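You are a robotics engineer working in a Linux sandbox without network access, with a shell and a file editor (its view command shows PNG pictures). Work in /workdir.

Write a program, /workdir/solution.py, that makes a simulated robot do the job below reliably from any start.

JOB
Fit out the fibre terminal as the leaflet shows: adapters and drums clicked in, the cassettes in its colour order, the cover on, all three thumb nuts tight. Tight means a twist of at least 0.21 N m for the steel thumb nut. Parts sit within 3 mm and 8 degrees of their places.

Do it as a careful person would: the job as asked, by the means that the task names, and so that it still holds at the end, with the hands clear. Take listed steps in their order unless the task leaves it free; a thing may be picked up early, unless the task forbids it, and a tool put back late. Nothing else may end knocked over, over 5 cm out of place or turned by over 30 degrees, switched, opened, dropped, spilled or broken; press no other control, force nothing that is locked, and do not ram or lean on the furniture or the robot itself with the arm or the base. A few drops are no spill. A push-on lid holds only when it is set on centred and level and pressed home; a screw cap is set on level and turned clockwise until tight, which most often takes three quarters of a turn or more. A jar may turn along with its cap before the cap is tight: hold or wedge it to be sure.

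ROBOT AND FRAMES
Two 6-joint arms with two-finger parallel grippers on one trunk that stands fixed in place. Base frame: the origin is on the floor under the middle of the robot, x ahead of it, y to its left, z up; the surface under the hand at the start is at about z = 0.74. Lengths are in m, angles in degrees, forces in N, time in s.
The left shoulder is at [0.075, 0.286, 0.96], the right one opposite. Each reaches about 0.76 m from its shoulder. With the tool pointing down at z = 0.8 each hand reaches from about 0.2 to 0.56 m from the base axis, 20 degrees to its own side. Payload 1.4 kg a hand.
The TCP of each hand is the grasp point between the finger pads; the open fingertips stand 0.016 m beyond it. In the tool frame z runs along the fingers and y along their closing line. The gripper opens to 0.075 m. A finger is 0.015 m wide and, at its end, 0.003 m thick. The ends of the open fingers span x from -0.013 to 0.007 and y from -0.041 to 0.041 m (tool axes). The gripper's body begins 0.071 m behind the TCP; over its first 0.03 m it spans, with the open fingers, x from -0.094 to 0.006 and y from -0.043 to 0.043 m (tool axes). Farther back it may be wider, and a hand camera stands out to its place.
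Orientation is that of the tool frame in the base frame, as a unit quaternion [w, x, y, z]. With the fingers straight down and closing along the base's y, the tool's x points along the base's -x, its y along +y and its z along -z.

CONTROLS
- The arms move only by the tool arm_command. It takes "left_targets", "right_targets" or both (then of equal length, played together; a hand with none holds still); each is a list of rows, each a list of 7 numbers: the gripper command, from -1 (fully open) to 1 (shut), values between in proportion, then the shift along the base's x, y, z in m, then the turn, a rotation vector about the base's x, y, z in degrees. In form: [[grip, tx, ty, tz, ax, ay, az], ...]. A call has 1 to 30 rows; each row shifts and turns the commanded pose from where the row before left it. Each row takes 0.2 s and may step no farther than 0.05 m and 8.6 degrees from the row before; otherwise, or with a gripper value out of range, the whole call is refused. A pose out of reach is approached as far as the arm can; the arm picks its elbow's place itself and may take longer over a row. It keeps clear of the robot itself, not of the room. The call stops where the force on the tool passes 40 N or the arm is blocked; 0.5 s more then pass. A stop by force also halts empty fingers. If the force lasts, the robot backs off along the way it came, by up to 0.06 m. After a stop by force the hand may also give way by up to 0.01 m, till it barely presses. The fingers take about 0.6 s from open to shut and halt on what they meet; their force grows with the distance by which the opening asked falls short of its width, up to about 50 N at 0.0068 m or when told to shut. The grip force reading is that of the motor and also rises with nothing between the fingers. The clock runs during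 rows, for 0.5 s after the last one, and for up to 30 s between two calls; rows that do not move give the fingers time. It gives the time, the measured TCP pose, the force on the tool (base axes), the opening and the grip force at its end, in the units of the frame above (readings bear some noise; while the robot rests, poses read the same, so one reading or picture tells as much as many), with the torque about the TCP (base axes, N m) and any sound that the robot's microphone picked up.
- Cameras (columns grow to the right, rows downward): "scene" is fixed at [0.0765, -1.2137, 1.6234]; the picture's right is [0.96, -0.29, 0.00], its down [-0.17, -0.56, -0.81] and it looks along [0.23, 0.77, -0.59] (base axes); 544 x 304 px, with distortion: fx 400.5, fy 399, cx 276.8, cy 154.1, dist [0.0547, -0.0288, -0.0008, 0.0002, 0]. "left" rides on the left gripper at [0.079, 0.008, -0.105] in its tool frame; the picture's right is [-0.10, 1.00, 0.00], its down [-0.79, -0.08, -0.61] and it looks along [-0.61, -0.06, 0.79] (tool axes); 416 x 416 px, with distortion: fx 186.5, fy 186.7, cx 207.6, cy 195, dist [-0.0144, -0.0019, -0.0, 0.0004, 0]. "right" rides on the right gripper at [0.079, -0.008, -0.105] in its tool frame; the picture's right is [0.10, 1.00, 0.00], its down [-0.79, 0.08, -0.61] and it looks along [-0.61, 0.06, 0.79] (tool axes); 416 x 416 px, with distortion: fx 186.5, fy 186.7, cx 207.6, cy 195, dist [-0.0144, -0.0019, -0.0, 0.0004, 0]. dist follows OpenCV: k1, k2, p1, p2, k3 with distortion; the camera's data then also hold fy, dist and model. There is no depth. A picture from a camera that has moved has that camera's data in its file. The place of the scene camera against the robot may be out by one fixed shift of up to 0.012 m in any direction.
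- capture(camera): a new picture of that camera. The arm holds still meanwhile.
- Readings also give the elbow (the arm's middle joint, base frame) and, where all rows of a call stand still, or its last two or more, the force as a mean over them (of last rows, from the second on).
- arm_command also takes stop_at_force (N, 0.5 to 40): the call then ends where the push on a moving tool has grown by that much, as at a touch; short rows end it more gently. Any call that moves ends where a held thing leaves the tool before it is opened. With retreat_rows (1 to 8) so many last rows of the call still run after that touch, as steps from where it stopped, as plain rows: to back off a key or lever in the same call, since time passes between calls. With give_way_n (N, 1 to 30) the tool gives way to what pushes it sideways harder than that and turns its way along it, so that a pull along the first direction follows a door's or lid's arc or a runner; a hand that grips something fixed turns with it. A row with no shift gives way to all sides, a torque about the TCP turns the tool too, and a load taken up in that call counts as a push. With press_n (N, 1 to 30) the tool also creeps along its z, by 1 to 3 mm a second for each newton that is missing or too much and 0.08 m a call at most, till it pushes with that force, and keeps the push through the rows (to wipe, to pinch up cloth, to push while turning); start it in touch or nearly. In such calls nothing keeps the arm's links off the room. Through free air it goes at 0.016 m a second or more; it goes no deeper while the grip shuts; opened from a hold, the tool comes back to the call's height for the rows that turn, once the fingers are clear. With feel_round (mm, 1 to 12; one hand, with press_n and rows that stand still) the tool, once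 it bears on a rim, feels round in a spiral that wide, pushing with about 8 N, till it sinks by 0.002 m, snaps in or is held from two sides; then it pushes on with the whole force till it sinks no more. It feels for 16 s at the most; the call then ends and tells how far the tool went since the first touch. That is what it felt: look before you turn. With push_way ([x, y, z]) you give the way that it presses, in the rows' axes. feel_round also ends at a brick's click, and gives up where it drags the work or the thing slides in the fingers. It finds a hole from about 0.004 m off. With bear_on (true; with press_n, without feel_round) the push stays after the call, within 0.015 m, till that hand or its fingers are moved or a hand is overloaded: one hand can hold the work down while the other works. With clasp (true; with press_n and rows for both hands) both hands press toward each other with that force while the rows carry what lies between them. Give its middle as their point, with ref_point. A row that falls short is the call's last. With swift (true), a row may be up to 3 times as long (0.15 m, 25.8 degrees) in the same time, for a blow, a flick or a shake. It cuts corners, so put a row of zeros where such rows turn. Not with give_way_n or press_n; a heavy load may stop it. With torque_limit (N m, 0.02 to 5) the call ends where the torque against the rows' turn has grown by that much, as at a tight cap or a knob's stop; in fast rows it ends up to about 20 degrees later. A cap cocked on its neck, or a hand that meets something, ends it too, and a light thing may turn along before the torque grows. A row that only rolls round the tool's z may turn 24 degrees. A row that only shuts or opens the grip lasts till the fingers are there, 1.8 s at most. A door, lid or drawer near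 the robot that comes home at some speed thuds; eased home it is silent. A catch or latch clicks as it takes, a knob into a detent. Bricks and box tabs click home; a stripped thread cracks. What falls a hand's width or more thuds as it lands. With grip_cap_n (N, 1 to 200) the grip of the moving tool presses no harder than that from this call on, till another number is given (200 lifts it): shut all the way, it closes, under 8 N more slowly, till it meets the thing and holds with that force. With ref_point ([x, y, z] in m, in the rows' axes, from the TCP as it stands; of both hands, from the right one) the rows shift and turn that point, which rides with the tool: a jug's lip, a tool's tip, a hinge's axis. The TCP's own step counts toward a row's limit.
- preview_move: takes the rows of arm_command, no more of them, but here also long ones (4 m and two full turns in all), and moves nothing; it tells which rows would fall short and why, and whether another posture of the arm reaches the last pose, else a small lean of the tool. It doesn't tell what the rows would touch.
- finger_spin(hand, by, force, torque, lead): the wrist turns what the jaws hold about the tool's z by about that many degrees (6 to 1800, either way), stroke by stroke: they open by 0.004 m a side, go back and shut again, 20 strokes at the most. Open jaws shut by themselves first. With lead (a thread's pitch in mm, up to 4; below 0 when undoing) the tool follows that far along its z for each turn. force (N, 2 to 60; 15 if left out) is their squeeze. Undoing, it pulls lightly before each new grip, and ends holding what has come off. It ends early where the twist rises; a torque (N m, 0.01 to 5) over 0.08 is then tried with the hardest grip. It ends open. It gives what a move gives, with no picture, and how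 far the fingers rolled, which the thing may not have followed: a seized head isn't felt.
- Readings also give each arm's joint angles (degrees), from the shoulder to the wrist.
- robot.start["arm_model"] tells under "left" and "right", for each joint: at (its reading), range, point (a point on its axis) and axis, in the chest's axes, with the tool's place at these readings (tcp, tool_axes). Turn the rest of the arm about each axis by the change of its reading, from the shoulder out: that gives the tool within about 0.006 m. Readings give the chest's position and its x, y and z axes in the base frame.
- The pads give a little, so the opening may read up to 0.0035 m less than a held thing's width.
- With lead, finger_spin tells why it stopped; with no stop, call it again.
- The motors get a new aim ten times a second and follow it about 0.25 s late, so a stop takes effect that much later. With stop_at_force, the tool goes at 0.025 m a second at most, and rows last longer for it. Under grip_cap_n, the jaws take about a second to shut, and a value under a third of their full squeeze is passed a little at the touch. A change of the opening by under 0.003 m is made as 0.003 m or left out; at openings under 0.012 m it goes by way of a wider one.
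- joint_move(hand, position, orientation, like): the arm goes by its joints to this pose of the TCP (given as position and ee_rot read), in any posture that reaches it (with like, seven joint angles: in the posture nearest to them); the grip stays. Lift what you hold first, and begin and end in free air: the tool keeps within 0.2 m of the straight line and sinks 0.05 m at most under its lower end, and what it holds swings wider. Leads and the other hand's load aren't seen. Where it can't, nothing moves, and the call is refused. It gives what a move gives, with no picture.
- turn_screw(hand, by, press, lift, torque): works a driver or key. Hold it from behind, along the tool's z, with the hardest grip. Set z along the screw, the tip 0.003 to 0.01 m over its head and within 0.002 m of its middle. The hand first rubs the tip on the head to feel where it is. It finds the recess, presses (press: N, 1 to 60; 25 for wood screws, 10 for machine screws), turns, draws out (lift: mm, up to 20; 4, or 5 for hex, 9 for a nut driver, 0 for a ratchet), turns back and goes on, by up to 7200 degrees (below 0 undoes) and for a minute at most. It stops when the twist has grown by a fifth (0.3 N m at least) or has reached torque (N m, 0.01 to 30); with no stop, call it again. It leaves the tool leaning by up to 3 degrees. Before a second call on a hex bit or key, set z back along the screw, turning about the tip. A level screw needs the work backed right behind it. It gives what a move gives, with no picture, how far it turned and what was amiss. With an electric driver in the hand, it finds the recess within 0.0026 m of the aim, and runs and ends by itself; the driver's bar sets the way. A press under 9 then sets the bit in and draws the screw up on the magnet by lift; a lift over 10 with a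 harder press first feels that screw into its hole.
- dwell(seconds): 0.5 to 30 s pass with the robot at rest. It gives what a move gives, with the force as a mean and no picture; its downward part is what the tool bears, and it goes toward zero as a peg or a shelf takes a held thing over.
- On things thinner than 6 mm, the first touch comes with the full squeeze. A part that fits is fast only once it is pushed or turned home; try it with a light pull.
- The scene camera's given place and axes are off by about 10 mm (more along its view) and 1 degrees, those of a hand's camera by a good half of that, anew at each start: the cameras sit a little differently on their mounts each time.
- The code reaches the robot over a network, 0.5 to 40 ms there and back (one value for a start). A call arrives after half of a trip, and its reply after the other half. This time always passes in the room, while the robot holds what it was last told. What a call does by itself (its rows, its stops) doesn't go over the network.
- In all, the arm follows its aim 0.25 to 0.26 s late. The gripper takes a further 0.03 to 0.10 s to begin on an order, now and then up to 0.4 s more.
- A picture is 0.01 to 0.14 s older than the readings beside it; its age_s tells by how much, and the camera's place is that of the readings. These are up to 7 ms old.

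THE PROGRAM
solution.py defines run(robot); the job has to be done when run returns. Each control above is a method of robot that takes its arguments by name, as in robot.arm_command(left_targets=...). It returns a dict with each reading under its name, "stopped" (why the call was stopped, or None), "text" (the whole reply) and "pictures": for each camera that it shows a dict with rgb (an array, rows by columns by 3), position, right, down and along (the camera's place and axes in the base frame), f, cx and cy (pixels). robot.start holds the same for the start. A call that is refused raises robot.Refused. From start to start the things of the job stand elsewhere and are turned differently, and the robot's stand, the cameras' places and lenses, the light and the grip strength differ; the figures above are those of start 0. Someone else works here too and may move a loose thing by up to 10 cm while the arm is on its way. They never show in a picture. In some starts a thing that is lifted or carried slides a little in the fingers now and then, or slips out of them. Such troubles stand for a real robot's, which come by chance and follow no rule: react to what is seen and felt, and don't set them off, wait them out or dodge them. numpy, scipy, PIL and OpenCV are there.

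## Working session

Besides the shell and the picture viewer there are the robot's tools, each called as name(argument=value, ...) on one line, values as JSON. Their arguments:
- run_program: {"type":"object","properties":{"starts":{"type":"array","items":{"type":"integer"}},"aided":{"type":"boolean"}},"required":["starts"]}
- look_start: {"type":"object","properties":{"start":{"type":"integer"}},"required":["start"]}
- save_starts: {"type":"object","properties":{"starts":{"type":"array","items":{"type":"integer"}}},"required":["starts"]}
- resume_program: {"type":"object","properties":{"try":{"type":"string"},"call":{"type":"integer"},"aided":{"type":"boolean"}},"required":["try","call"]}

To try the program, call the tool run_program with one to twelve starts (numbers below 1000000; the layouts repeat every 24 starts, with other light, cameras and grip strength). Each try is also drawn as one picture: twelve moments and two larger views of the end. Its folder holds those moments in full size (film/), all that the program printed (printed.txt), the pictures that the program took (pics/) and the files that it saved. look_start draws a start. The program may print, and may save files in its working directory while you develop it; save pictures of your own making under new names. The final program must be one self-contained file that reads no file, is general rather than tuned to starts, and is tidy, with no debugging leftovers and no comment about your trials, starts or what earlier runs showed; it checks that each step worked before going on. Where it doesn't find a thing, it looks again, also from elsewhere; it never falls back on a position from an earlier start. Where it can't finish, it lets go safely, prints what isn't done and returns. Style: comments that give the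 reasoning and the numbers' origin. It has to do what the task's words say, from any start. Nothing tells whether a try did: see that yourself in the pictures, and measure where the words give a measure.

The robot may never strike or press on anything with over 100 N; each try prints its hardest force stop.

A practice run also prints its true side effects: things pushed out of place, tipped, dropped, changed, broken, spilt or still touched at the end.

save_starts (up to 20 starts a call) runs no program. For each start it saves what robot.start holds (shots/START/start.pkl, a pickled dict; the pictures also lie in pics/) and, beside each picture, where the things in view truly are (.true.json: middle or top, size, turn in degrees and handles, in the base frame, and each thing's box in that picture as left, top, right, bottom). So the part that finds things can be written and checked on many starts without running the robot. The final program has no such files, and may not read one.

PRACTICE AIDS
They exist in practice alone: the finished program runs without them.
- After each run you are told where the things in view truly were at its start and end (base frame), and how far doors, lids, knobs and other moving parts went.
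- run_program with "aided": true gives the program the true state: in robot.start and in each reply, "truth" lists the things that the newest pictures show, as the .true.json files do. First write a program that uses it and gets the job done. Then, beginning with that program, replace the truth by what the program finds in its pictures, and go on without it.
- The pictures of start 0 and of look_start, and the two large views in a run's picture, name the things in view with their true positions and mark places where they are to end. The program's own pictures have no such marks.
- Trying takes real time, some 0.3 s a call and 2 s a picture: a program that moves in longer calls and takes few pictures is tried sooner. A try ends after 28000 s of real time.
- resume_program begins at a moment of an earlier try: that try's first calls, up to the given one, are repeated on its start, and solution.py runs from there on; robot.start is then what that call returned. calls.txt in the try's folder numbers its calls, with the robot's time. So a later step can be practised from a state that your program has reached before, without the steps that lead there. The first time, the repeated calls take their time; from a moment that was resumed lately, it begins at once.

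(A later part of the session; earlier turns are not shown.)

```bash
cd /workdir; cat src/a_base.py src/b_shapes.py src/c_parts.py
```

```text
"""Fit out the fibre terminal in the order of its leaflet.

The arms are soft and their readings are several degrees off, so every part is
measured with a hand camera against the fingers and against the housing, by
fitting the edges of a small solid model. The last millimetre is left to the
arm's own give. Where a seat or a part is out of comfortable reach, the
housing or the part is first slid or passed to a better place.

Lengths are in mm and angles in radians unless a name or a table says degrees.
Axes are those of the robot's base, with z counted from the table top.
"""
import contextlib
import functools
import itertools
from collections import defaultdict, namedtuple

import cv2
import numpy as np
from scipy.optimize import least_squares
from scipy.sparse import csgraph, csr_matrix
from scipy.spatial.transform import Rotation

TABLE = np.array([0.0, 0.0, 740.0])  # the table top in the base frame
DEG = np.pi / 180
UP = np.array([0.0, 0.0, 1.0])


class Trouble(Exception):
    """A step did not work out; the caller may look again and retry."""


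class Stopped(Trouble):
    """The robot has ended a move early."""


# ---------------------------------------------------------------- geometry

def rot(axis, angle):
    """Turn about x, y or z (0, 1, 2); angle may be an array."""
    angle = np.asarray(angle, float)
    i, j = (axis + 1) % 3, (axis + 2) % 3
    R = np.zeros(angle.shape + (3, 3))
    R[..., axis, axis] = 1
    R[..., i, i] = R[..., j, j] = np.cos(angle)
    R[..., j, i] = np.sin(angle)
    R[..., i, j] = -np.sin(angle)
    return R


def rot_by(vector):
    return cv2.Rodrigues(np.asarray(vector, float))[0]


def rot_vector(R):
    return Rotation.from_matrix(R).as_rotvec()


def frame(p=(0, 0, 0), R=np.eye(3)):
    """Pose matrix, or a stack of them."""
    p = np.asarray(p, float)
    T = np.zeros(np.broadcast_shapes(p.shape[:-1], R.shape[:-2]) + (4, 4))
    T[..., :3, :3], T[..., :3, 3], T[..., 3, 3] = R, p, 1
    return T


def flat(x, y, yaw=0.0, z=0.0):
    """Pose of an upright thing."""
    return frame(np.stack(np.broadcast_arrays(x, y, z), -1), rot(2, yaw))


def yaw_of(T):
    return np.arctan2(T[..., 1, 0], T[..., 0, 0])


def levelled(T, z=0.0):
    return flat(T[0, 3], T[1, 3], yaw_of(T), z)


def inverse(T):
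    R = np.swapaxes(T[..., :3, :3], -1, -2)
    return frame(-(R @ T[..., :3, 3:])[..., 0], R)


def apply(T, points):
    """Carry points by a pose, or a list of points by each of many poses."""
    shift = T[:3, 3] if T.ndim == 2 else T[..., None, :3, 3]
    return np.asarray(points) @ np.swapaxes(T[..., :3, :3], -1, -2) + shift


def moved(T, shift):
    return frame(T[..., :3, 3] + shift, T[..., :3, :3])


def raised(T, height):
    return moved(T, height * UP)


def nudged(T, step):
    """T after a shift and a turn (six numbers) in its own axes."""
    return T @ frame(step[:3], rot_by(step[3:]))


def step_to(A, B):
    """The step for which nudged(A, step) is B."""
    D = inverse(A) @ B
    return np.r_[D[:3, 3], rot_vector(D[:3, :3])]


def between(A, B, share):
    return nudged(A, share * step_to(A, B))


def apart(A, B):
    """Distance of two poses in plan view."""
    return np.hypot(A[..., 0, 3] - B[..., 0, 3], A[..., 1, 3] - B[..., 1, 3])


def wrapped(angle, period=2 * np.pi):
    return (angle + period / 2) % period - period / 2


def span(half, step):
    n = int(round(half / step))
    return np.arange(-n, n + 1) * step


def mesh(*axes):
    return [a.ravel() for a in np.meshgrid(*axes, indexing="ij")]


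def around(pose, shifts, turns):
    """The pose shifted along x and y and turned about its vertical, in all combinations."""
    x, y, yaw = mesh(shifts, shifts, np.multiply(turns, DEG))
    return moved(flat(x, y, yaw) @ frame(R=pose[:3, :3]), pose[:3, 3])


def circle(count):
    """Level unit vectors all round."""
    return rot(2, np.arange(count) * 2 * np.pi / count)[..., 0]


# -------------------------------------------------------------- kinematics

# Link offsets and ranges of robot.start["arm_model"], restated with all joints
# at zero when the arm points straight up and with the right arm's senses.
SHOULDERS = {"left": np.array([60.0, 300, 220]), "right": np.array([60.0, -300, 220])}
AXES = (2, 1, 1, 1, 0, 2)
LINKS = np.array([[0, 0, 0], [20, 0, 0], [0, 0, 264], [-60, 0, 245], [0, 0, 74], [0, 0, 0]])
WRIST_TO_TCP = np.array([44, 0, 166.3])
UPPER_ARM, FOREARM, STRAIGHT_ELBOW = 264, np.hypot(60, 245), np.arctan2(60, 245)
RANGES = np.array([[-148, 148], [-88, 118], [2, 175], [-88, 88], [-88, 88], [-118, 118]]) * DEG


def forward(shoulder, q):
    """Tool pose at joint angles q, and its Jacobian (shift rows, then turn rows)."""
    R, p, axes, pivots = np.eye(3), shoulder, [], []
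    for angle, axis, link in zip(q, AXES, LINKS):
        p = p + R @ link
        axes.append(R[:, axis])
        pivots.append(p)
        R = R @ rot(axis, angle)
    p = p + R @ WRIST_TO_TCP
    return frame(p, R), np.vstack([np.cross(axes, p - np.array(pivots)).T, np.transpose(axes)])


def backward(shoulder, T, least_bend=0.0):
    """Joint angles (elbow up) for tool poses, and by how much the arm is too short.

    Out of reach, the wrist stays on the line from the shoulder to its place.
    """
    R = T[..., :3, :3]
    wrist = T[..., :3, 3] - R @ WRIST_TO_TCP - shoulder
    swing = np.arctan2(wrist[..., 1], wrist[..., 0])
    M = rot(2, -swing) @ R
    pitch = np.arctan2(M[..., 0, 2], M[..., 2, 2]) % (2 * np.pi)
    out = np.hypot(wrist[..., 0], wrist[..., 1]) - LINKS[1, 0] - LINKS[4, 2] * np.sin(pitch)
    up = wrist[..., 2] - LINKS[4, 2] * np.cos(pitch)
    cosine = (out ** 2 + up ** 2 - UPPER_ARM ** 2 - FOREARM ** 2) / (2 * UPPER_ARM * FOREARM)
    bend = np.maximum(np.arccos(np.clip(cosine, -1, 1)), least_bend)
    lift = np.arctan2(out, up) - np.arctan2(FOREARM * np.sin(bend), UPPER_ARM + FOREARM * np.cos(bend))
    elbow = bend + STRAIGHT_ELBOW
    q = np.stack([swing, lift, elbow, pitch - lift - elbow, -np.arcsin(np.clip(M[..., 1, 2], -1, 1)),
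                  np.arctan2(M[..., 1, 0], M[..., 1, 1])], -1)
    return q, np.hypot(out, up) - UPPER_ARM - FOREARM


def pointing(yaw, tilt, roll=0.0):
    """Tool axes with the fingers down, then tipped by tilt towards the heading yaw.

    Without roll the jaws close level and across that heading, and the camera is
    on the side that the fingers point away from.
    """
    return rot(2, yaw) @ rot(1, -np.asarray(tilt)) @ rot(2, roll) @ np.diag([-1.0, 1, -1])


# ------------------------------------------------------------------ shapes

class Shape:
    """A solid of boxes (x0, x1, y0, y1, z0, z1) and upright tubes (x, y, outer radius,
    inner radius, z0, z1), with painted lines (start, end) and points along its edges."""

    def __init__(self, boxes=(), tubes=(), lines=(), spacing=1.5):
        self.boxes = np.sort(np.array(boxes, float).reshape(-1, 3, 2), 2)
        self.tubes = np.array(tubes, float).reshape(-1, 6)
        self.lines = np.array(lines, float).reshape(-1, 2, 3)
        self.spacing = spacing
        runs = []
        for box, axis in itertools.product(self.boxes, range(3)):
            for corner in itertools.product(*[b[:1] if i == axis else b for i, b in enumerate(box)]):
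                runs.append(self._run(corner, corner + np.ptp(box[axis]) * np.eye(3)[axis]))
        for x, y, outer, inner, z0, z1 in self.tubes:
            for r, z in itertools.product([r for r in (outer, inner) if r], (z0, z1)):
                a = np.linspace(0, 2 * np.pi, max(8, int(2 * np.pi * r / spacing)), endpoint=False)
                c, s = np.cos(a), np.sin(a)
                runs.append(np.c_[x + r * c, y + r * s, 0 * a + z, -s, c, 0 * a])
        runs = [r[self._is_corner(r)] for r in runs]
        self.runs = runs + [self._run(*ends) for ends in self.lines]
        points = np.vstack(self.runs)[:, :3]
        self.low, self.high = points.min(0), points.max(0)
        self.radius = np.hypot(points[:, 0], points[:, 1]).max()

    def _run(self, a, b):
        """Rows of (point, direction) along a straight edge."""
        a, way = np.array(a), np.subtract(b, a)
        length = np.linalg.norm(way)
        n = max(2, round(length / self.spacing))
        return np.c_[a + np.outer((np.arange(n) + 0.5) / n, way), np.tile(way / length, (n, 1))]

    def _is_corner(self, run):
        """An edge shows where one or three of the four quarters round it are solid."""
        u = np.where(abs(run[:, 5:]) > 0.9, [1.0, 0, 0], UP)
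        v = np.cross(run[:, 3:], u)
        solid = sum(self.distance(run[:, :3] + a * u + b * v) < 0 for a in (-0.2, 0.2) for b in (-0.2, 0.2))
        return solid % 2 == 1

    def distance(self, points):
        """How far points lie outside the solid (inside: below zero)."""
        p = points[..., None, :]
        nearest = np.full(points.shape[:-1], np.inf)
        if len(self.boxes):
            gaps = np.maximum(self.boxes[..., 0] - p, p - self.boxes[..., 1])
            outside = np.sqrt((np.maximum(gaps, 0) ** 2).sum(-1))
            nearest = (outside + np.minimum(gaps.max(-1), 0)).min(-1)
        if len(self.tubes):
            x, y, outer, inner, z0, z1 = self.tubes.T
            r = np.hypot(p[..., 0] - x, p[..., 1] - y)
            a = np.maximum(r - outer, np.where(inner > 0, inner - r, -np.inf))
            b = np.maximum(z0 - p[..., 2], p[..., 2] - z1)
            outside = np.hypot(np.maximum(a, 0), np.maximum(b, 0))
            nearest = np.minimum(nearest, (outside + np.minimum(np.maximum(a, b), 0)).min(-1))
        return nearest

    def hides(self, eye, points, grow=-0.1):
        """Which points the solid, grown by so much, hides from the eye."""
        way = points - eye
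        way = np.where(abs(way) < 1e-6, 1e-6, way)
        a = (self.boxes[..., 0] - grow - eye) / way[:, None]
        b = (self.boxes[..., 1] + grow - eye) / way[:, None]
        hidden = (np.maximum(np.minimum(a, b).max(2), 0) < np.minimum(np.maximum(a, b).min(2), 1)).any(1)
        _, _, outer, inner, z0, z1 = self.tubes.T
        off = eye[:2] - self.tubes[:, :2]
        A, B, C = (way[:, :2] ** 2).sum(1)[:, None], way[:, :2] @ off.T, (off ** 2).sum(1)
        root = np.sqrt(np.maximum(B * B - A * (C - (outer + grow) ** 2), 0))
        a, b = (z0 - grow - eye[2]) / way[:, 2:], (z1 + grow - eye[2]) / way[:, 2:]
        enter = np.maximum(np.maximum((-B - root) / A, np.minimum(a, b)), 0)
        leave = np.minimum(np.minimum((-B + root) / A, np.maximum(a, b)), 1)
        widest = np.maximum(C + 2 * B * enter + A * enter ** 2, C + 2 * B * leave + A * leave ** 2)
        bore = np.where(inner > 0, np.maximum(inner - grow, 0), 0)
        return hidden | ((enter < leave) & (widest > bore ** 2)).any(1)

    def edges(self, eye):
        """Points, directions and run numbers of the edges and outlines that the eye sees."""
        runs = list(self.runs)
        for x, y, r, _, z0, z1 in self.tubes:
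            towards = np.arctan2(eye[1] - y, eye[0] - x)
            aside = np.arccos(min(1, r / np.hypot(eye[0] - x, eye[1] - y)))
            for a in (towards - aside, towards + aside):
                foot = np.array([x + r * np.cos(a), y + r * np.sin(a), 0])
                runs.append(self._run(foot + z0 * UP, foot + z1 * UP))
        rows = np.vstack(runs)
        number = np.repeat(np.arange(len(runs)), [len(r) for r in runs])
        seen = ~self.hides(eye, rows[:, :3])
        return rows[seen, :3], rows[seen, 3:], number[seen]


def mirrored(box, x=True, y=True):
    """A box and its mirror images across x = 0 and y = 0."""
    return [np.multiply(box, [a, a, b, b, 1, 1]) for a in (1, -1)[:1 + x] for b in (1, -1)[:1 + y]]


def shifted(boxes, x, y):
    return [np.add(box, [x, x, y, y, 0, 0]) for box in boxes]


def rectangle(x, y, z):
    corners = [(-x, -y, z), (x, -y, z), (x, y, z), (-x, y, z)]
    return list(zip(corners, corners[1:] + corners[:1]))


# All sizes below were measured in close pictures of the hand cameras. A part's
# origin is the middle of its underside, with x along its longer side.

SLOTS = [(-75.8, 6.7)] + [(-44.3 + 37.9 * i, 13.2) for i in range(4)]  # middle, half width
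RAIL_Y, STACK, CRADLE, MIDDLE_ROW, POST_X, NOTCHES = -55, (-55, 47), (62, 47), -8, 113, (-70, 0, 70)
HALF_X, HALF_Y, WALL, RIM, FLOOR = 130, 105, 3.4, 32.8, 3.1
LID = 33.6  # the cover's top, over its own rim
THREAD = 6.6  # turns of a nut on its stud, with a pitch of 1 mm
HANDLE = (-34.5, 34.5, -6.7, 6.7, LID, 57.3)
FINGERTIPS = np.array([[-6.5, 0, 16], [6.5, 0, 16]])  # the ends of a finger's edge, in tool axes


def housing_solids():
    """Boxes and tubes of the housing without its floor; -y is the notched front."""
    inner_x, inner_y = HALF_X - WALL, HALF_Y - WALL
    boxes = mirrored((inner_x, HALF_X, -HALF_Y, HALF_Y, FLOOR, RIM), y=False)
    boxes += [(-inner_x, inner_x, inner_y, HALF_Y, FLOOR, RIM), (-inner_x, inner_x, -HALF_Y, -inner_y, FLOOR, 11)]
    ends = [-inner_x] + [x + side for x in NOTCHES for side in (-11, 11)] + [inner_x]
    boxes += [(a, b, -HALF_Y, -inner_y, 11, RIM) for a, b in zip(ends[::2], ends[1::2])]
    rail = [(-94, 94, -8, 8, FLOOR, 17)]
    ends = [-94] + [x + side * half for x, half in SLOTS for side in (-1, 1)] + [94]
    for a, b in zip(ends[::2], ends[1::2]):
        rail += mirrored((a, b, 1.7, 8, 17, 24), x=False)
    cradle = [(-36, 36, -20, 20, FLOOR, 9)] + mirrored((40.4, 44.8, -16, 16, FLOOR, 15.5), y=False)
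    cradle += mirrored((30, 40, 25.3, 30, FLOOR, 15.7))
    tubes = [(*STACK, 2.7, 0, FLOOR, 46.6), (0, MIDDLE_ROW, 14.6, 11.6, FLOOR, 9)]
    for side in (-1, 1):
        tubes += [(STACK[0] + side * 38, STACK[1], 2.7, 0, FLOOR, 42.8), (side * 62, MIDDLE_ROW, 4.8, 0, FLOOR, 18.5),
                  (side * POST_X, 0, 8, 0, FLOOR, 63), (side * POST_X, 0, 2.7, 0, 63, 74)]
    return boxes + shifted(rail, 0, RAIL_Y) + shifted(cradle, *CRADLE), tubes


def adapter_shape(half, caps):
    boxes = [(-half, half, -13.7, 13.7, 0, 9)] + mirrored((half, half + 4.7, -1.5, 1.5, 0, 9), y=False)
    for x in caps:
        boxes += mirrored((x - 4.4, x + 4.4, 13.7, 18.9, 1, 8), x=False)
    return Shape(boxes, lines=[((-half, y, 9), (half, y, 9)) for y in (-4.25, 4.25)], spacing=1)


def cassette_shape():
    boxes = [(-50, 50, -28, 28, 0, 4)] + mirrored((-50, 50, 25.1, 28, 4, 9), x=False)
    boxes += mirrored((47.1, 50, -25.1, 25.1, 4, 9), y=False)
    return Shape(boxes, [(0, 0, 9.2, 3.7, 4, 8.5)] + [(x, 0, 12.5, 11.1, 4, 7.5) for x in (-29, 29)])


def grommet_shape():
    return Shape([(-10.6, 10.6, -2.1, 2.1, 0, 22)] + mirrored((-14.2, 14.2, 2.1, 7.5, 0, 22), x=False), spacing=1)


def cover_lines():
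    """The cover is clear, so its edges are drawn as lines that nothing of it hides."""
    label = np.array(rectangle(30, 8, LID + 0.3))
    return np.array([*rectangle(HALF_X - 0.8, HALF_Y - 0.8, LID), *label + [0, 87.4, 0], *label - [0, 87.4, 0]])


def housing_shape():
    boxes, tubes = housing_solids()
    return Shape([(-HALF_X, HALF_X, -HALF_Y, HALF_Y, 0, FLOOR), *boxes], tubes, spacing=2.5)


def patch(xs, ys, z):
    return np.transpose(mesh(xs, ys, [z]))


def disc(radius, z):
    return np.vstack([[0, 0, 0], circle(8) * radius / 2, circle(8) * radius]) + z * UP


# Degrees about the jaws' closing line. At 52 the camera would be as low as the fingertips.
TILTS = (-8, 0, 8, 16, 22, 28, 35, 42, 49)


class Hold:
    """A way to hold a part: across width, with the fingers ending tip above its underside.

    It has one tool pose (in the part's axes) for each heading that the part's symmetry
    makes alike. A rough hold is off the middle, or steep, and only serves to fetch the part.
    """

    def __init__(self, width, tip, tilt, headings, at=(0, 0), turn=0, rough=False):
        self.width, self.tip, self.tilt, self.turn = width, tip, tilt, turn
        self.rough = rough or tilt > 35
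        R = pointing(0, tilt * DEG)
        # The middle of the pads' ends comes over the place, their lowest corner to tip.
        position = -R @ [0, 0, 11]
        position[2] = tip - (FINGERTIPS @ R.T)[:, 2].min()
        self.headings = np.multiply(headings, DEG)
        self.pose = flat(*at, turn * DEG) @ frame(position, R)
        self.poses = flat(0, 0, self.headings) @ self.pose


class Kind:
    """A sort of thing. Its marks are points of known colour, the most telling first. Each of
    its grasps is (width, tip, place, turn), the first being the one by which it is fitted.
    Shut fingertips press it home at its button, and draw it along by one of its handles.
    The more the hand is tilted, the flatter the camera's view; tight fits bear less of that."""

    def __init__(self, name, count, shape, marks=(), grasps=(), hull=None, button=None, handles=None, steepest=35):
        self.name, self.count, self.shape, self.marks, self.steepest = name, count, shape, marks, steepest
        self.round = not len(shape.boxes)
        self.height, self.radius = shape.high[2], shape.radius
        self.button = np.array(button or (0, 0, self.height))
        self.handles = np.array(handles or [self.button])
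        self.hull = hull or (shape if self.round else Shape([np.c_[shape.low, shape.high]], spacing=20))
        self.corners = np.array(list(itertools.product(*np.c_[shape.low, shape.high])))
        self.half = shape.high[:2]
        sides = [np.linspace(a, b, int(np.linalg.norm(np.subtract(b, a)) / 12) + 2) for a, b in rectangle(*self.half, 0)]
        self.outline = circle(12) * self.radius if self.round else np.vstack(sides)
        headings = range(0, 360, 15 if self.round else 180)
        self.holds = [Hold(width, tip, tilt, headings, *place, rough=i > 0)
                      for i, (width, tip, *place) in enumerate(grasps) for tilt in TILTS]

    def beyond(self, poses, points):
        """How far, in plan view, points lie outside the footprint at each pose."""
        local = abs(apply(inverse(poses), points)[..., :2])
        if self.round:
            return np.linalg.norm(local, axis=-1) - self.radius
        x, y = np.moveaxis(local - self.half, -1, 0)
        return np.hypot(np.maximum(x, 0), np.maximum(y, 0)) + np.minimum(np.maximum(x, y), 0)


def adapter(colour, count, half, caps):
    marks = [(colour, patch(span(half - 2, 2.2), (-11, -8, 8, 11), 9)), ("pale", patch(span(half - 2, 2.2), [0], 9)),
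             ("black", patch(caps, (-16.5, 16.5), 8))]
    return Kind(colour + " adapter", count, adapter_shape(half, caps), marks,
                [(38, 0), (2 * half + 9.4, 0, (0, 0), 90)], steepest=28)


def housing():
    """It is slid by a wall: at the corners' sides, the middles, and between the notches."""
    kind = Kind("housing", 1, housing_shape(), hull=Shape(*housing_solids(), spacing=20))
    places = [((x, HALF_Y - WALL / 2), 0) for x in (-100, -35, 35, 100)] + [((HALF_X - WALL / 2, y), 90) for y in (-65, 65)]
    kind.holds = [Hold(WALL, 16, tilt, (0, 180), at, turn + flip)
                  for at, turn in places for flip in (0, 180) for tilt in (0, 16, 28)]
    return kind


HOUSING = housing()
SINGLE, TWIN = adapter("blue", 1, 6.4, [0]), adapter("green", 4, 12.9, [-6.4, 6.4])
SPLITTER = Kind("splitter", 1, Shape([(-40, 40, -25, 25, 0, 12)], lines=rectangle(32, 10.9, 12)),
                [("pale", patch(span(29, 9.7), (-8.5, 8.5), 12)), ("black", patch(span(36, 12), (-21, -16, 16, 21), 12))],
                [(50, 0), (50, 0, (-25, 0))], handles=[(-28, 0, 12), (28, 0, 12)])
CASSETTES = [Kind(colour + " cassette", 1, cassette_shape(), [(colour, patch(span(47, 15.7), span(25, 12.5), 7))],
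                  [(56, 0), (56, 0, (-35, 0))], button=(20, 18, 4), handles=[(-29, 0, 4), (29, 0, 4)])
             for colour in ("blue", "orange", "green", "brown")]  # from the bottom up, as in the leaflet
NUT = Kind("thumb nut", 3, Shape(tubes=[(0, 0, 7, 0, 0, 5.2), (0, 0, 14, 0, 5.2, 13.5), (0, 0, 13, 0, 14.6, 15)], spacing=1),
           [("steel", disc(11, 15))], [(28, 3)], hull=Shape(tubes=[(0, 0, 14, 0, 0, 15)]), steepest=16)
CAPSULE = Kind("capsule", 1, Shape(tubes=[(0, 0, 10.55, 0, 1.1, 24.4), (0, 0, 10.85, 0, 24.4, 28.9), (0, 0, 9.45, 0, 29.6, 30)], spacing=1),
               [("orange", disc(8, 30))], [(22, 12)], hull=Shape(tubes=[(0, 0, 11, 0, 0, 30)]))
DRUM = Kind("drum", 2, Shape(tubes=[(0, 0, 14.5, 0, 0, 19.9), (0, 0, 16.25, 11.6, 19.9, 22.1)], spacing=1),
            [("yellow", disc(14, 22))], [(32, 12)], steepest=22)
GROMMET = Kind("grommet", 3, grommet_shape(), [("black", np.transpose(mesh(span(12, 6), (-5, 5), (2, 20))))],
               [(15, 6), (15, 12, (-8, 0)), (29, 12, (0, 0), 90)], steepest=28)
COVER = Kind("cover", 1, Shape([HANDLE], lines=[*cover_lines(), *rectangle(HALF_X, HALF_Y, 0)], spacing=2),
             [("yellow", patch(span(27, 6.75), (83, 92), LID)), ("yellow", patch(span(27, 6.75), (-83, -92), LID)),
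              ("pale", patch(span(30, 10), (-3, 3), 57))],
             [(14, LID + 3)], hull=Shape([(-HALF_X, HALF_X, -HALF_Y, HALF_Y, 0, LID), HANDLE], spacing=15),
             handles=[(0, -80, LID), (0, 80, LID), (-90, 0, LID), (90, 0, LID)])
BY_HANDLE = [Hold(14, RIM + LID + 4, tilt, (0, 180)) for tilt in TILTS]  # holds on the closed housing
KINDS = [COVER, SPLITTER, *CASSETTES, TWIN, SINGLE, DRUM, CAPSULE, GROMMET, NUT]

# What stays put: the strip that the adapters lie on, the leaflet on its easel (which leans
# back by 25 degrees from its front, -y), and the beam that carries the arms.
STRIP = Kind("strip", 1, Shape([(-130, 130, -7, 7, 0, 8)], spacing=2), [("black", patch(span(126, 6), (-4, 4), 8))])
EASEL = Shape([(-225, 225, 0.36 * z - 85, 85, z, z + 40) for z in range(0, 320, 40)], spacing=200)
LEAFLET = Kind("leaflet", 1, EASEL, hull=EASEL)
TRUNK = Kind("trunk", 1, Shape([(-135, 135, -380, 380, 0, 165)], spacing=200))


class Seat:
    """Where a part belongs in the housing. Its underside meets the guides at the height
    entry. It is pressed home with push (N), or, without one, till it clicks."""

    def __init__(self, name, kind, x, y, z, entry, push=None):
        self.name, self.kind, self.pose, self.push = name, kind, frame([x, y, z]), push
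        self.depth = entry - z
        self.thing, self.fast = None, False
        self.tries = 0  # to press or screw home what is on it
        self.turns = THREAD  # that a nut may still need


def leaflet_steps():
    """The seats of steps 2 to 10 of the leaflet; within each list the order is free."""
    sides = (("left", -1), ("right", 1))
    return [
        [Seat(f"adapter {i + 1}", TWIN if i else SINGLE, x, RAIL_Y, 17, 24) for i, (x, _) in enumerate(SLOTS)],
        [Seat("splitter", SPLITTER, *CRADLE, 9, 16, 10)],
        *[[Seat(kind.name, kind, *STACK, FLOOR + 9 * i, 46, 6)] for i, kind in enumerate(CASSETTES)],
        [Seat("stack nut", NUT, *STACK, FLOOR + 36, 46.6, 4)],
        [Seat("capsule", CAPSULE, 0, MIDDLE_ROW, FLOOR, 9, 8)]
        + [Seat(f"{name} drum", DRUM, 62 * side, MIDDLE_ROW, FLOOR, 18.5) for name, side in sides],
        [Seat(f"grommet {i + 1}", GROMMET, x, WALL / 2 - HALF_Y, 11, RIM, 12) for i, x in enumerate(NOTCHES)],
        [Seat("cover", COVER, 0, 0, RIM, 44, 14)],
        [Seat(f"{name} cover nut", NUT, POST_X * side, 0, RIM + LID, 74, 4) for name, side in sides],
    ]


@functools.cache
def assembly(*seats):
    """The housing with the parts of these seats, as one shape."""
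    parts = [(HOUSING.shape, np.zeros(3))] + [(seat.kind.shape, seat.pose[:3, 3]) for seat in seats]
    return Shape(np.vstack([shape.boxes + place[:, None] for shape, place in parts]),
                 np.vstack([shape.tubes + (x, y, 0, 0, z, z) for shape, (x, y, z) in parts]),
                 np.vstack([shape.lines + place for shape, place in parts]), spacing=2.5)


# The hand, in tool axes. At these depths z a finger runs from its front face back
# to the given x and is so thick; measured in pictures of one hand by the other.
FINGER_Z = np.array([16, 6, -5, -12, -22, -31, -44, -52])
FINGER_BACK = np.array([-6.5, -16, -27, -35, -47, -62, -96, -96])
FINGER_THICK = np.array([2.8, 4.5, 6.4, 7.6, 11.7, 15.5, 21.5, 24])
FINGER_FRONT = 6.8
BODY = [(-96, 10, -48, 48, -101, -62), (-76, -12, -32, 32, -170, -101)]
# The outline of a finger as its own camera sees it: x, y beyond half the opening, z.
FINGER_OUTLINE = np.array([(-39.9, 1.9, -23), (-22.8, 0.5, -5), (-5.5, 0.3, 16), (6.5, 0.3, 16),
                           (6.5, 2.8, 16), (7, 7.4, -11.5), (7.1, 11.7, -22), (7, 19.4, -40)])
TIP = frame([0, 0, 16])


def hand_pieces(opening):
    """Corner points of convex pieces that together make up the hand."""
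    pieces = [list(itertools.product(*np.reshape(box, (3, 2)))) for box in BODY]
    for side in (-1, 1):
        levels = [[(x, side * (opening / 2 + y), z) for x in (FINGER_FRONT, back) for y in (0, thick)]
                  for z, back, thick in zip(FINGER_Z, FINGER_BACK, FINGER_THICK)]
        levels.append([(x, y, -70) for x, y, _ in levels[-1]])
        pieces += [lower + upper for lower, upper in zip(levels, levels[1:])]
    return np.array(pieces, float)


def hand_points(opening, mount):
    """Points over the hand's surface, closest together near the fingertips."""
    points = []
    for z in (16, 12, 7, 1, -6, -14, -23, -33, -44, -54):
        back, thick = (np.interp(-z, -FINGER_Z, table) for table in (FINGER_BACK, FINGER_THICK))
        for x in np.linspace(back, FINGER_FRONT, int((FINGER_FRONT - back) / (6 - z / 8)) + 2):
            points += [(x, side * (opening / 2 + y), z) for side in (-1, 1) for y in (0, thick)]
    for box in BODY:
        points += itertools.product(np.linspace(*box[:2], 5), np.linspace(*box[2:4], 5), box[5:])
    # The camera is a 20 mm cube just behind its lens, on a stick from the motor.
    cube = apply(mount, list(itertools.product((-11, 0, 11), (-11, 0, 11), (-22, 0))))
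    return np.vstack([points, cube, np.linspace((-12, 0, -120), cube.mean(0), 6)])
```

```bash
cd /workdir; cat src/d_vision.py
```

```text
# ---------------------------------------------------------------- pictures

# Spreads (mm, radians) of what is known about a pose before a picture is fitted.
UNKNOWN = np.array([50, 50, 50, 0.3, 0.3, 0.3])
STANDING = np.array([50, 50, 1.0, 0.004, 0.004, 1.0])
LEANING = np.array([50, 50, 1.0, 0.15, 0.15, 1.0])
TABLE_COLOUR = np.array([160.0, 183, 190])  # in white light
# What will do to know a part again from close by, where the hand shades it and steel mirrors the hand.
AKIN = dict(orange="warm", brown="warm", yellow="warm", steel="grey")


class Shot:
    """One picture of a hand camera, with the state of its arm and the known things that hide the table."""

    def __init__(self, picture, arm, clutter=()):
        self.clutter = clutter
        self.rgb = np.ascontiguousarray(picture["rgb"])
        self.size = np.array(self.rgb.shape[1::-1])
        self.focal = np.array([picture["f"], picture["fy"]])
        self.centre = np.array([picture["cx"], picture["cy"]])
        self.lens = np.array(picture["dist"], float)
        self.arm, self.q, self.opening = arm, arm.q.copy(), arm.opening
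        self.refresh()

    def refresh(self):
        """Work out the camera's place anew, from what is now known about the arm."""
        self.tool = self.arm.true_pose(self.q)
        self.pose = self.tool @ self.arm.mount
        self._fingers = self._grain = self._image = self._colours = None

    @property
    def image(self):
        if self._image is None:
            # A channel that has run over may be as bright as the others.
            image = (self.rgb * self.arm.balance).astype(np.float32)
            self._image = cv2.GaussianBlur(np.where(self.rgb > 250, image.max(2, keepdims=True), image), (0, 0), 0.6)
        return self._image

    def ground(self):
        """Logarithms of the colours on the near part of the table, where no known thing hides it."""
        points = patch(np.arange(300, 760, 8), span(560, 8), 0)
        points = points[np.linalg.norm(points - self.pose[:3, 3], axis=1) < 2 * self.pose[2, 3]]
        u, v = self.pixels(points[self.shows(points, self.clutter)]).astype(int).T
        return np.log(self.image[v, u] + 10)

    def white_balance(self):
        """Gains that undo the camera's colour cast. The table is the bluest of the large surfaces."""
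        light = self.ground()
        light = light[light[:, 1] > np.median(light[:, 1]) - 0.4]
        order = np.argsort(light[:, 2] - light[:, 0])
        table = np.median(light[order[int(0.65 * len(order)):int(0.9 * len(order))]], 0)
        gains = (TABLE_COLOUR - 10) / (np.exp(table) - 10)
        return gains / gains.prod() ** (1 / 3)

    @property
    def fingers(self):
        """Mask of the pixels that the hand itself takes up."""
        if self._fingers is None:
            mask = np.zeros(self.rgb.shape[:2], np.uint8)
            for piece in hand_pieces(self.opening):
                corners = np.clip(self.pixels(apply(self.tool, piece)), -2000, 2000)
                cv2.fillConvexPoly(mask, cv2.convexHull((corners * 8).astype(np.int32)), 1, shift=3)
            self._fingers = cv2.dilate(mask, np.ones((3, 3))) > 0
        return self._fingers

    @property
    def grain(self):
        """Edge normals as complex numbers of twice their angle, of size near 1 at a clear edge."""
        if self._grain is None:
            gx, gy = (cv2.Sobel(self.image, -1, *d, scale=1 / 8) for d in ((1, 0), (0, 1)))
            xx, yy, xy = (cv2.GaussianBlur(g.mean(2), (0, 0), 0.5) for g in (gx * gx, gy * gy, gx * gy))
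            faint = 4.0  # grey levels a pixel; the grain of a bare surface stays below it
            self._grain = (xx - yy + 2j * xy) / (xx + yy + faint ** 2) * ~self.fingers
        return self._grain

    @property
    def colours(self):
        """Masks of the colours, judged against the blue of the table to undo cast and exposure.

        The limits part the clusters that the parts' pixels form, from full glare to shade.
        """
        if self._colours is None:
            light, ground = np.log(self.image + 10), self.ground()
            r, g, b = ground.T
            table = ground[(b - r > 0.06) & (b - r < 0.35) & (abs(2 * g - r - b - 0.09) < 0.1) & (g > 4.4)]
            if len(table) > 150:
                self.arm.table_colour = np.median(table[table[:, 1] >= np.percentile(table[:, 1], 40)], 0)
            r, g, b = np.moveaxis(light - self.arm.table_colour, -1, 0)
            cool, lime, bright = b - r, g - (r + b) / 2, (r + g + b) / 3
            warm = cool < -0.32
            green = ~warm & (lime > 0.09 + 0.3 * np.maximum(cool, 0))
            blue = ~green & (cool > 0.03) & ((lime < 0.12 * cool - 0.045) | (cool > 0.5))
            R, G, B = np.moveaxis(np.exp(light - self.arm.table_colour) * TABLE_COLOUR, -1, 0)
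            yellow = warm & (G - B > 0.62 * (R - B)) & (bright > 0.1 + 0.6 * cool)
            red, dull = (cool < -0.38) & ~yellow, bright < 0.45 * cool - 0.03
            plain = ~green & ~blue & (cool > -0.38)
            self._colours = dict(
                green=green, blue=blue, yellow=yellow, orange=red & ~dull, brown=red & dull,
                black=plain & (bright < np.where(cool < -0.06, -0.28, -0.6)),
                pale=plain & ~yellow & (cool < -0.09) & (bright > -0.28),
                table=plain & (cool > -0.08) & (bright > -0.45))
            self._colours.update(steel=self._colours["pale"], warm=warm, grey=plain & (cool < -0.07))
        return self._colours

    def pixels(self, points):
        local = (points - self.pose[:3, 3]) @ self.pose[:3, :3]
        depth = np.maximum(local[..., 2], 1.0)
        x, y = local[..., 0] / depth, local[..., 1] / depth
        r = np.minimum(x * x + y * y, 4)
        k1, k2, p1, p2 = self.lens[:4]
        gain = 1 + k1 * r + k2 * r * r
        u = x * gain + 2 * p1 * x * y + p2 * (r + 2 * x * x)
        v = y * gain + 2 * p2 * x * y + p1 * (r + 2 * y * y)
        return np.stack([u, v], -1) * self.focal + self.centre

    def plan_view(self, xs, ys, z):
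        """The picture laid on a level grid, and where the grid is in free view."""
        points = np.stack(np.broadcast_arrays(xs[:, None], ys, z), -1)
        return self.sample(self.pixels(points)), self.shows(points)

    def sample(self, uv, image=None):
        return cv2.remap(self.image if image is None else image, uv.astype(np.float32), None,
                         cv2.INTER_CUBIC, borderMode=cv2.BORDER_REPLICATE)

    def shows(self, points, others=()):
        """Which points are in the picture and hidden neither by the hand nor by other things."""
        uv = self.pixels(points)
        seen = (uv > 2).all(-1) & (uv < self.size - 3).all(-1)
        u, v = np.rint(uv[seen]).astype(int).T
        seen[seen] = ~self.fingers[v, u]
        for shape, pose in others:
            back = inverse(pose)
            seen[seen] = ~shape.hides(apply(back, self.pose[:3, 3]), apply(back, points[seen]), 0.3)
        return seen

    def visible(self, shape, pose, others=()):
        edges = shape.edges(apply(inverse(pose), self.pose[:3, 3]))
        seen = self.shows(apply(pose, edges[0]), others)
        return [part[seen] for part in edges]

    def normals(self, pose, points, ways):
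        """Pixels of edge points, the edges' normals there, and pixels per mm along them."""
        uv = self.pixels(apply(pose, points))
        along = self.pixels(apply(pose, points + ways)) - uv
        scale = np.linalg.norm(along, axis=-1) + 1e-9
        return uv, along[..., ::-1] * [-1, 1] / scale[..., None], scale

    def measure(self, pose, points, ways, runs, radius):
        """For each edge point: how far the picture's edge lies off it (pixels), the weight
        of that finding, and how the point moves across its edge with a step of the pose."""
        uv, normal, scale = self.normals(pose, points, ways)
        offsets = span(radius + 0.5, 0.5)
        profile = self.sample(uv[:, None] + normal[:, None] * offsets[:, None])
        slope, offsets = profile[:, 2:] - profile[:, :-2], offsets[1:-1]
        # Averaging with the neighbours on the same edge brings out faint edges.
        joined = (runs[1:] == runs[:-1]).astype(np.float32)
        total = slope.copy()
        total[1:] += slope[:-1] * joined[:, None, None]
        total[:-1] += slope[1:] * joined[:, None, None]
        g = np.sqrt((total ** 2).mean(2)) / (1 + np.r_[0, joined] + np.r_[joined, 0])[:, None]
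        peak = (g[:, 1:-1] >= g[:, :-2]) & (g[:, 1:-1] > np.maximum(g[:, 2:], 2))
        appeal = peak * np.sqrt(g[:, 1:-1]) * np.exp(-0.5 * (offsets[1:-1] / (0.6 * radius)) ** 2)
        best, row, found = appeal.argmax(1) + 1, np.arange(len(g)), peak.any(1)
        a, b, c = g[row, best - 1], g[row, best], g[row, best + 1]
        off = found * (offsets[best] + 0.25 * (a - c) / np.minimum(a - 2 * b + c, -1e-6))
        weight = found * np.minimum(b / 20, 1) * np.minimum(scale, 1)
        relative = inverse(self.pose) @ pose
        local = apply(relative, points)
        pull = normal * self.focal / local[:, 2:]
        pull = np.c_[pull, -(pull * local[:, :2]).sum(1) / local[:, 2]] @ relative[:3, :3]
        return off, weight, np.c_[pull, np.cross(points, pull)]

    def fit(self, shape, pose, spread, radii=(3, 2, 2, 1.5), others=()):
        """The pose near the given one that lays the shape's edges on the picture's, and the
        share of its edge points that then lie within 0.8 pixel of one.

        The spread is six numbers in the shape's axes, or six steps that are each as likely.
        """
        anchor, spread = pose, np.diag(spread) if np.ndim(spread) == 1 else np.array(spread)
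        prior = np.linalg.inv(spread.T @ spread)
        for i, radius in enumerate(radii):
            if i % 3 == 0:
                edges = self.visible(shape, pose, others)
            if len(edges[0]) < 12:
                return pose, 0.0
            off, weight, J = self.measure(pose, *edges, radius)
            step, back = np.zeros(6), prior @ step_to(pose, anchor)
            for width in (0.6, 0.25, 0.2, 0.2):
                w = weight / (1 + ((off - J @ step) / (radius * width)) ** 2) ** 1.5
                step = np.linalg.solve(J.T @ (J * w[:, None]) + prior, J.T @ (w * off) + back)
            pose = nudged(pose, step)
        return pose, float(np.mean((abs(off - J @ step) < 0.8) & (weight > 0)))

    def scan(self, shape, poses, others=(), most=160):
        """How well the shape's edges agree with the picture at each of many similar poses."""
        points, ways, _ = self.visible(shape, poses[len(poses) // 2], others)
        if len(points) < 12:
            return np.zeros(len(poses))
        thinned = slice(None, None, len(points) // most + 1)
        uv, normal, _ = self.normals(poses, points[thinned], ways[thinned])
        u, v = np.moveaxis(np.clip(np.rint(uv), 0, self.size - 1).astype(int), -1, 0)
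        return (self.grain[v, u] * (normal[..., 0] - 1j * normal[..., 1]) ** 2).real.mean(-1)

    def search(self, shape, poses, spread, others=(), tries=3, radii=(3, 2, 2, 1.5)):
        """Fit from the most promising of many poses; the best result and its share of edges."""
        scores = self.scan(shape, poses, others)
        corners = self.pixels(apply(poses, [shape.low, shape.high])).reshape(len(poses), -1)
        results = []
        for _ in range(tries):
            i = scores.argmax()
            results.append(self.fit(shape, poses[i], spread, radii, others))
            scores[abs(corners - corners[i]).max(1) < 3] = -1
        return max(results, key=lambda result: result[1])


def best_oblong(field, xs, ys, half, border, yaws):
    """Pose of the oblong that holds most of a field (+1 to -1 on a level grid) and
    has least of it in a border, between the given distances, round it."""
    reach = span(np.hypot(*half) + border[1], xs[1] - xs[0])
    grid = np.stack(np.broadcast_arrays(reach[:, None], reach, 0), -1)
    found = []
    for yaw in np.multiply(yaws, DEG):
        beyond = (abs(grid @ rot(2, yaw))[..., :2] - half).max(-1)
        inside, outside = beyond < 0, (beyond > border[0]) & (beyond < border[1])
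        kernel = inside / inside.sum() - 0.7 * outside / outside.sum()
        score = cv2.filter2D(field.astype(np.float32), -1, kernel.astype(np.float32), borderType=cv2.BORDER_CONSTANT)
        i, j = np.unravel_index(score.argmax(), score.shape)
        found.append((score[i, j], xs[i], ys[j], yaw))
    return flat(*max(found)[1:])


def find_housing(shot):
    """The housing's pose in a picture from above, or None.

    It is sought as a pale, colourless oblong on the blue table; the fit of its
    inner ribs and pins then tells it from the leaflet and shows how it is turned.
    """
    xs, ys = np.arange(200, 900, 6), np.arange(-500, 500, 6)
    view, seen = shot.plan_view(xs, ys, 15)
    blueness = (view[..., 2] - view[..., 0]) / (view.mean(-1) + 10)
    pale = (blueness < np.percentile(blueness[seen], 75) / 3) & (view.min(-1) > 90)
    pale &= np.hypot(xs[:, None] - shot.pose[0, 3], ys - shot.pose[1, 3]) < 1.3 * shot.pose[2, 3] + 150
    guess = best_oblong(np.where(pale, 1, -1) * seen * (xs[:, None] < 800), xs, ys, HOUSING.half, (5, 25), range(0, 180, 6))
    results = [refind_housing(shot, guess @ flat(0, 0, quarter * 90 * DEG), 25, tries=2) for quarter in range(4)]
    # Before calibration the table may seem tipped by 6 degrees and 25 mm too high or low.
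    doubts = [sign * size * np.eye(6)[i] for i, size in ((2, 15), (3, 5 * DEG), (4, 5 * DEG)) for sign in (1, -1)]
    for doubt, (pose, _) in itertools.product(doubts, list(results)):
        if max(share for _, share in results) < 0.75:
            results.append(refind_housing(shot, slid_along_view(shot, pose, doubt), 10, tries=1))
    pose, share = max(results, key=lambda result: result[1])
    DEV.fit(shot, 'housing', pose, share, 'find')  #dbg
    return pose if share > 0.7 else None


def slid_along_view(shot, pose, step):
    """The pose after a step, put back on its line of sight."""
    eye, changed = shot.pose[:3, 3], nudged(pose, step)
    sight = pose[:3, 3] - eye
    return frame(eye + sight * (changed[2, 3] - eye[2]) / sight[2], changed[:3, :3])


def refind_housing(shot, guess, reach, others=(), tries=3, shape=HOUSING.shape):
    """Fit the housing within reach (mm) and reach / 4 degrees of a guess, however it is tipped."""
    poses = around(guess, span(reach, 2.5), span(reach / 4, 1.5))
    return shot.search(shape, poses, UNKNOWN, others, tries, (6, 5, 4, 3, 2, 2, 1.5))


def paint_match(shot, kind, poses, others=(), akin=False):
    """How well the kind's colours lie at each pose, up to 1, and whether it would be in view.

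    Its marks should show their colours, and a border round the first should not.
    """
    def hits(colour, points):
        points = apply(poses, points)
        seen = shot.shows(points, others)
        u, v = np.moveaxis(np.rint(shot.pixels(points) * seen[..., None]).astype(int), -1, 0)
        return np.array([shot.colours[AKIN.get(colour, colour) if akin else colour][v, u] & seen, seen])

    def share(hit, seen):
        return hit.sum(1) / np.maximum(seen.sum(1), 1), seen.mean(1)

    colour, points = kind.marks[0]
    ways = circle(24) if kind.round else circle(24) / abs(circle(24)).max(1, keepdims=True)
    border = (points.mean(0) + ways * (np.ptp(points, axis=0) / 2 + 7)) * [1, 1, 0]
    top, foot = (hits(colour, border + (LID if kind is COVER else z) * UP) for z in (kind.height, 0))
    # On the camera's side the part's flank shows, so there the border lies at its foot.
    # From close by it is less clear which side that is, and both heights have to agree.
    middle = apply(poses, [points.mean(0)])
    facing = ((apply(poses, border) - middle) * (shot.pose[:3, 3] - middle))[..., :2].sum(-1) > 0
    spill, border_seen = share(*(top & foot if akin else np.where(facing, foot, top)))
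    shares, seen = np.array([share(*hits(colour, points)) for colour, points in kind.marks]).transpose(1, 0, 2)
    return (shares[0] + shares.mean(0)) / 2 - 2 * spill, (seen.min(0) > 0.5) & (seen[0] > 0.8) & (border_seen > 0.6)


def best_painted(shot, kind, poses, others=(), akin=False):
    """The middle one of the poses at which the kind's colours lie best, and its match."""
    match = paint_match(shot, kind, poses, others, akin)[0]
    best = np.flatnonzero(match > match.max() - 0.03)
    corners = apply(poses[best], kind.corners).reshape(len(best), -1)
    i = best[np.linalg.norm(corners - corners.mean(0), axis=1).argmin()]
    return poses[i], match[i]


def spot(shot, kind, z, others=()):
    """Poses at the height z where the picture shows the kind's colours, with their matches."""
    colour, points = kind.marks[0]
    middle = points.mean(0)
    size = np.sqrt(np.prod(np.ptp(points[:, :2], axis=0) + 4))
    reach = span(max(1.3 * shot.pose[2, 3], 280), 2)
    xs, ys = (shot.pose[i, 3] + reach for i in (0, 1))
    grid = np.stack(np.broadcast_arrays(xs[:, None], ys, z + middle[2]), -1)
    mask = shot.sample(shot.pixels(grid), shot.colours[colour].astype(np.float32)) * shot.shows(grid)
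    blobs = cv2.GaussianBlur(mask, (0, 0), size / 7) - 0.8 * cv2.GaussianBlur(mask, (0, 0), size / 3.5)
    peaks = np.argwhere((blobs == cv2.dilate(blobs, np.ones((9, 9)))) & (blobs > 0.2))
    found = []
    for i, j in sorted(peaks, key=lambda peak: -blobs[tuple(peak)])[:2 * kind.count + 8]:
        turns = [0] if kind.round else span(175, 7) if kind is COVER else span(85, 15)
        step = max(3, size / 10)
        poses = around(flat(xs[i], ys[j], 0, z), span(max(3 * step, 11), step), turns) @ frame(-middle * [1, 1, 0])
        pose, match = best_painted(shot, kind, poses)
        if match > 0.2:
            poses = around(pose, span(step, step / 3), [0] if kind.round else span(12, 3))
            pose = best_painted(shot, kind, poses)[0]
            match, seen = paint_match(shot, kind, pose[None], others)
            found += [(match[0], pose)] if seen[0] and match[0] > 0.35 else []
    found.sort(key=lambda spot: -spot[0])
    return [spot for i, spot in enumerate(found) if all(apart(spot[1], p) > 1.4 * kind.radius for _, p in found[:i])]
```

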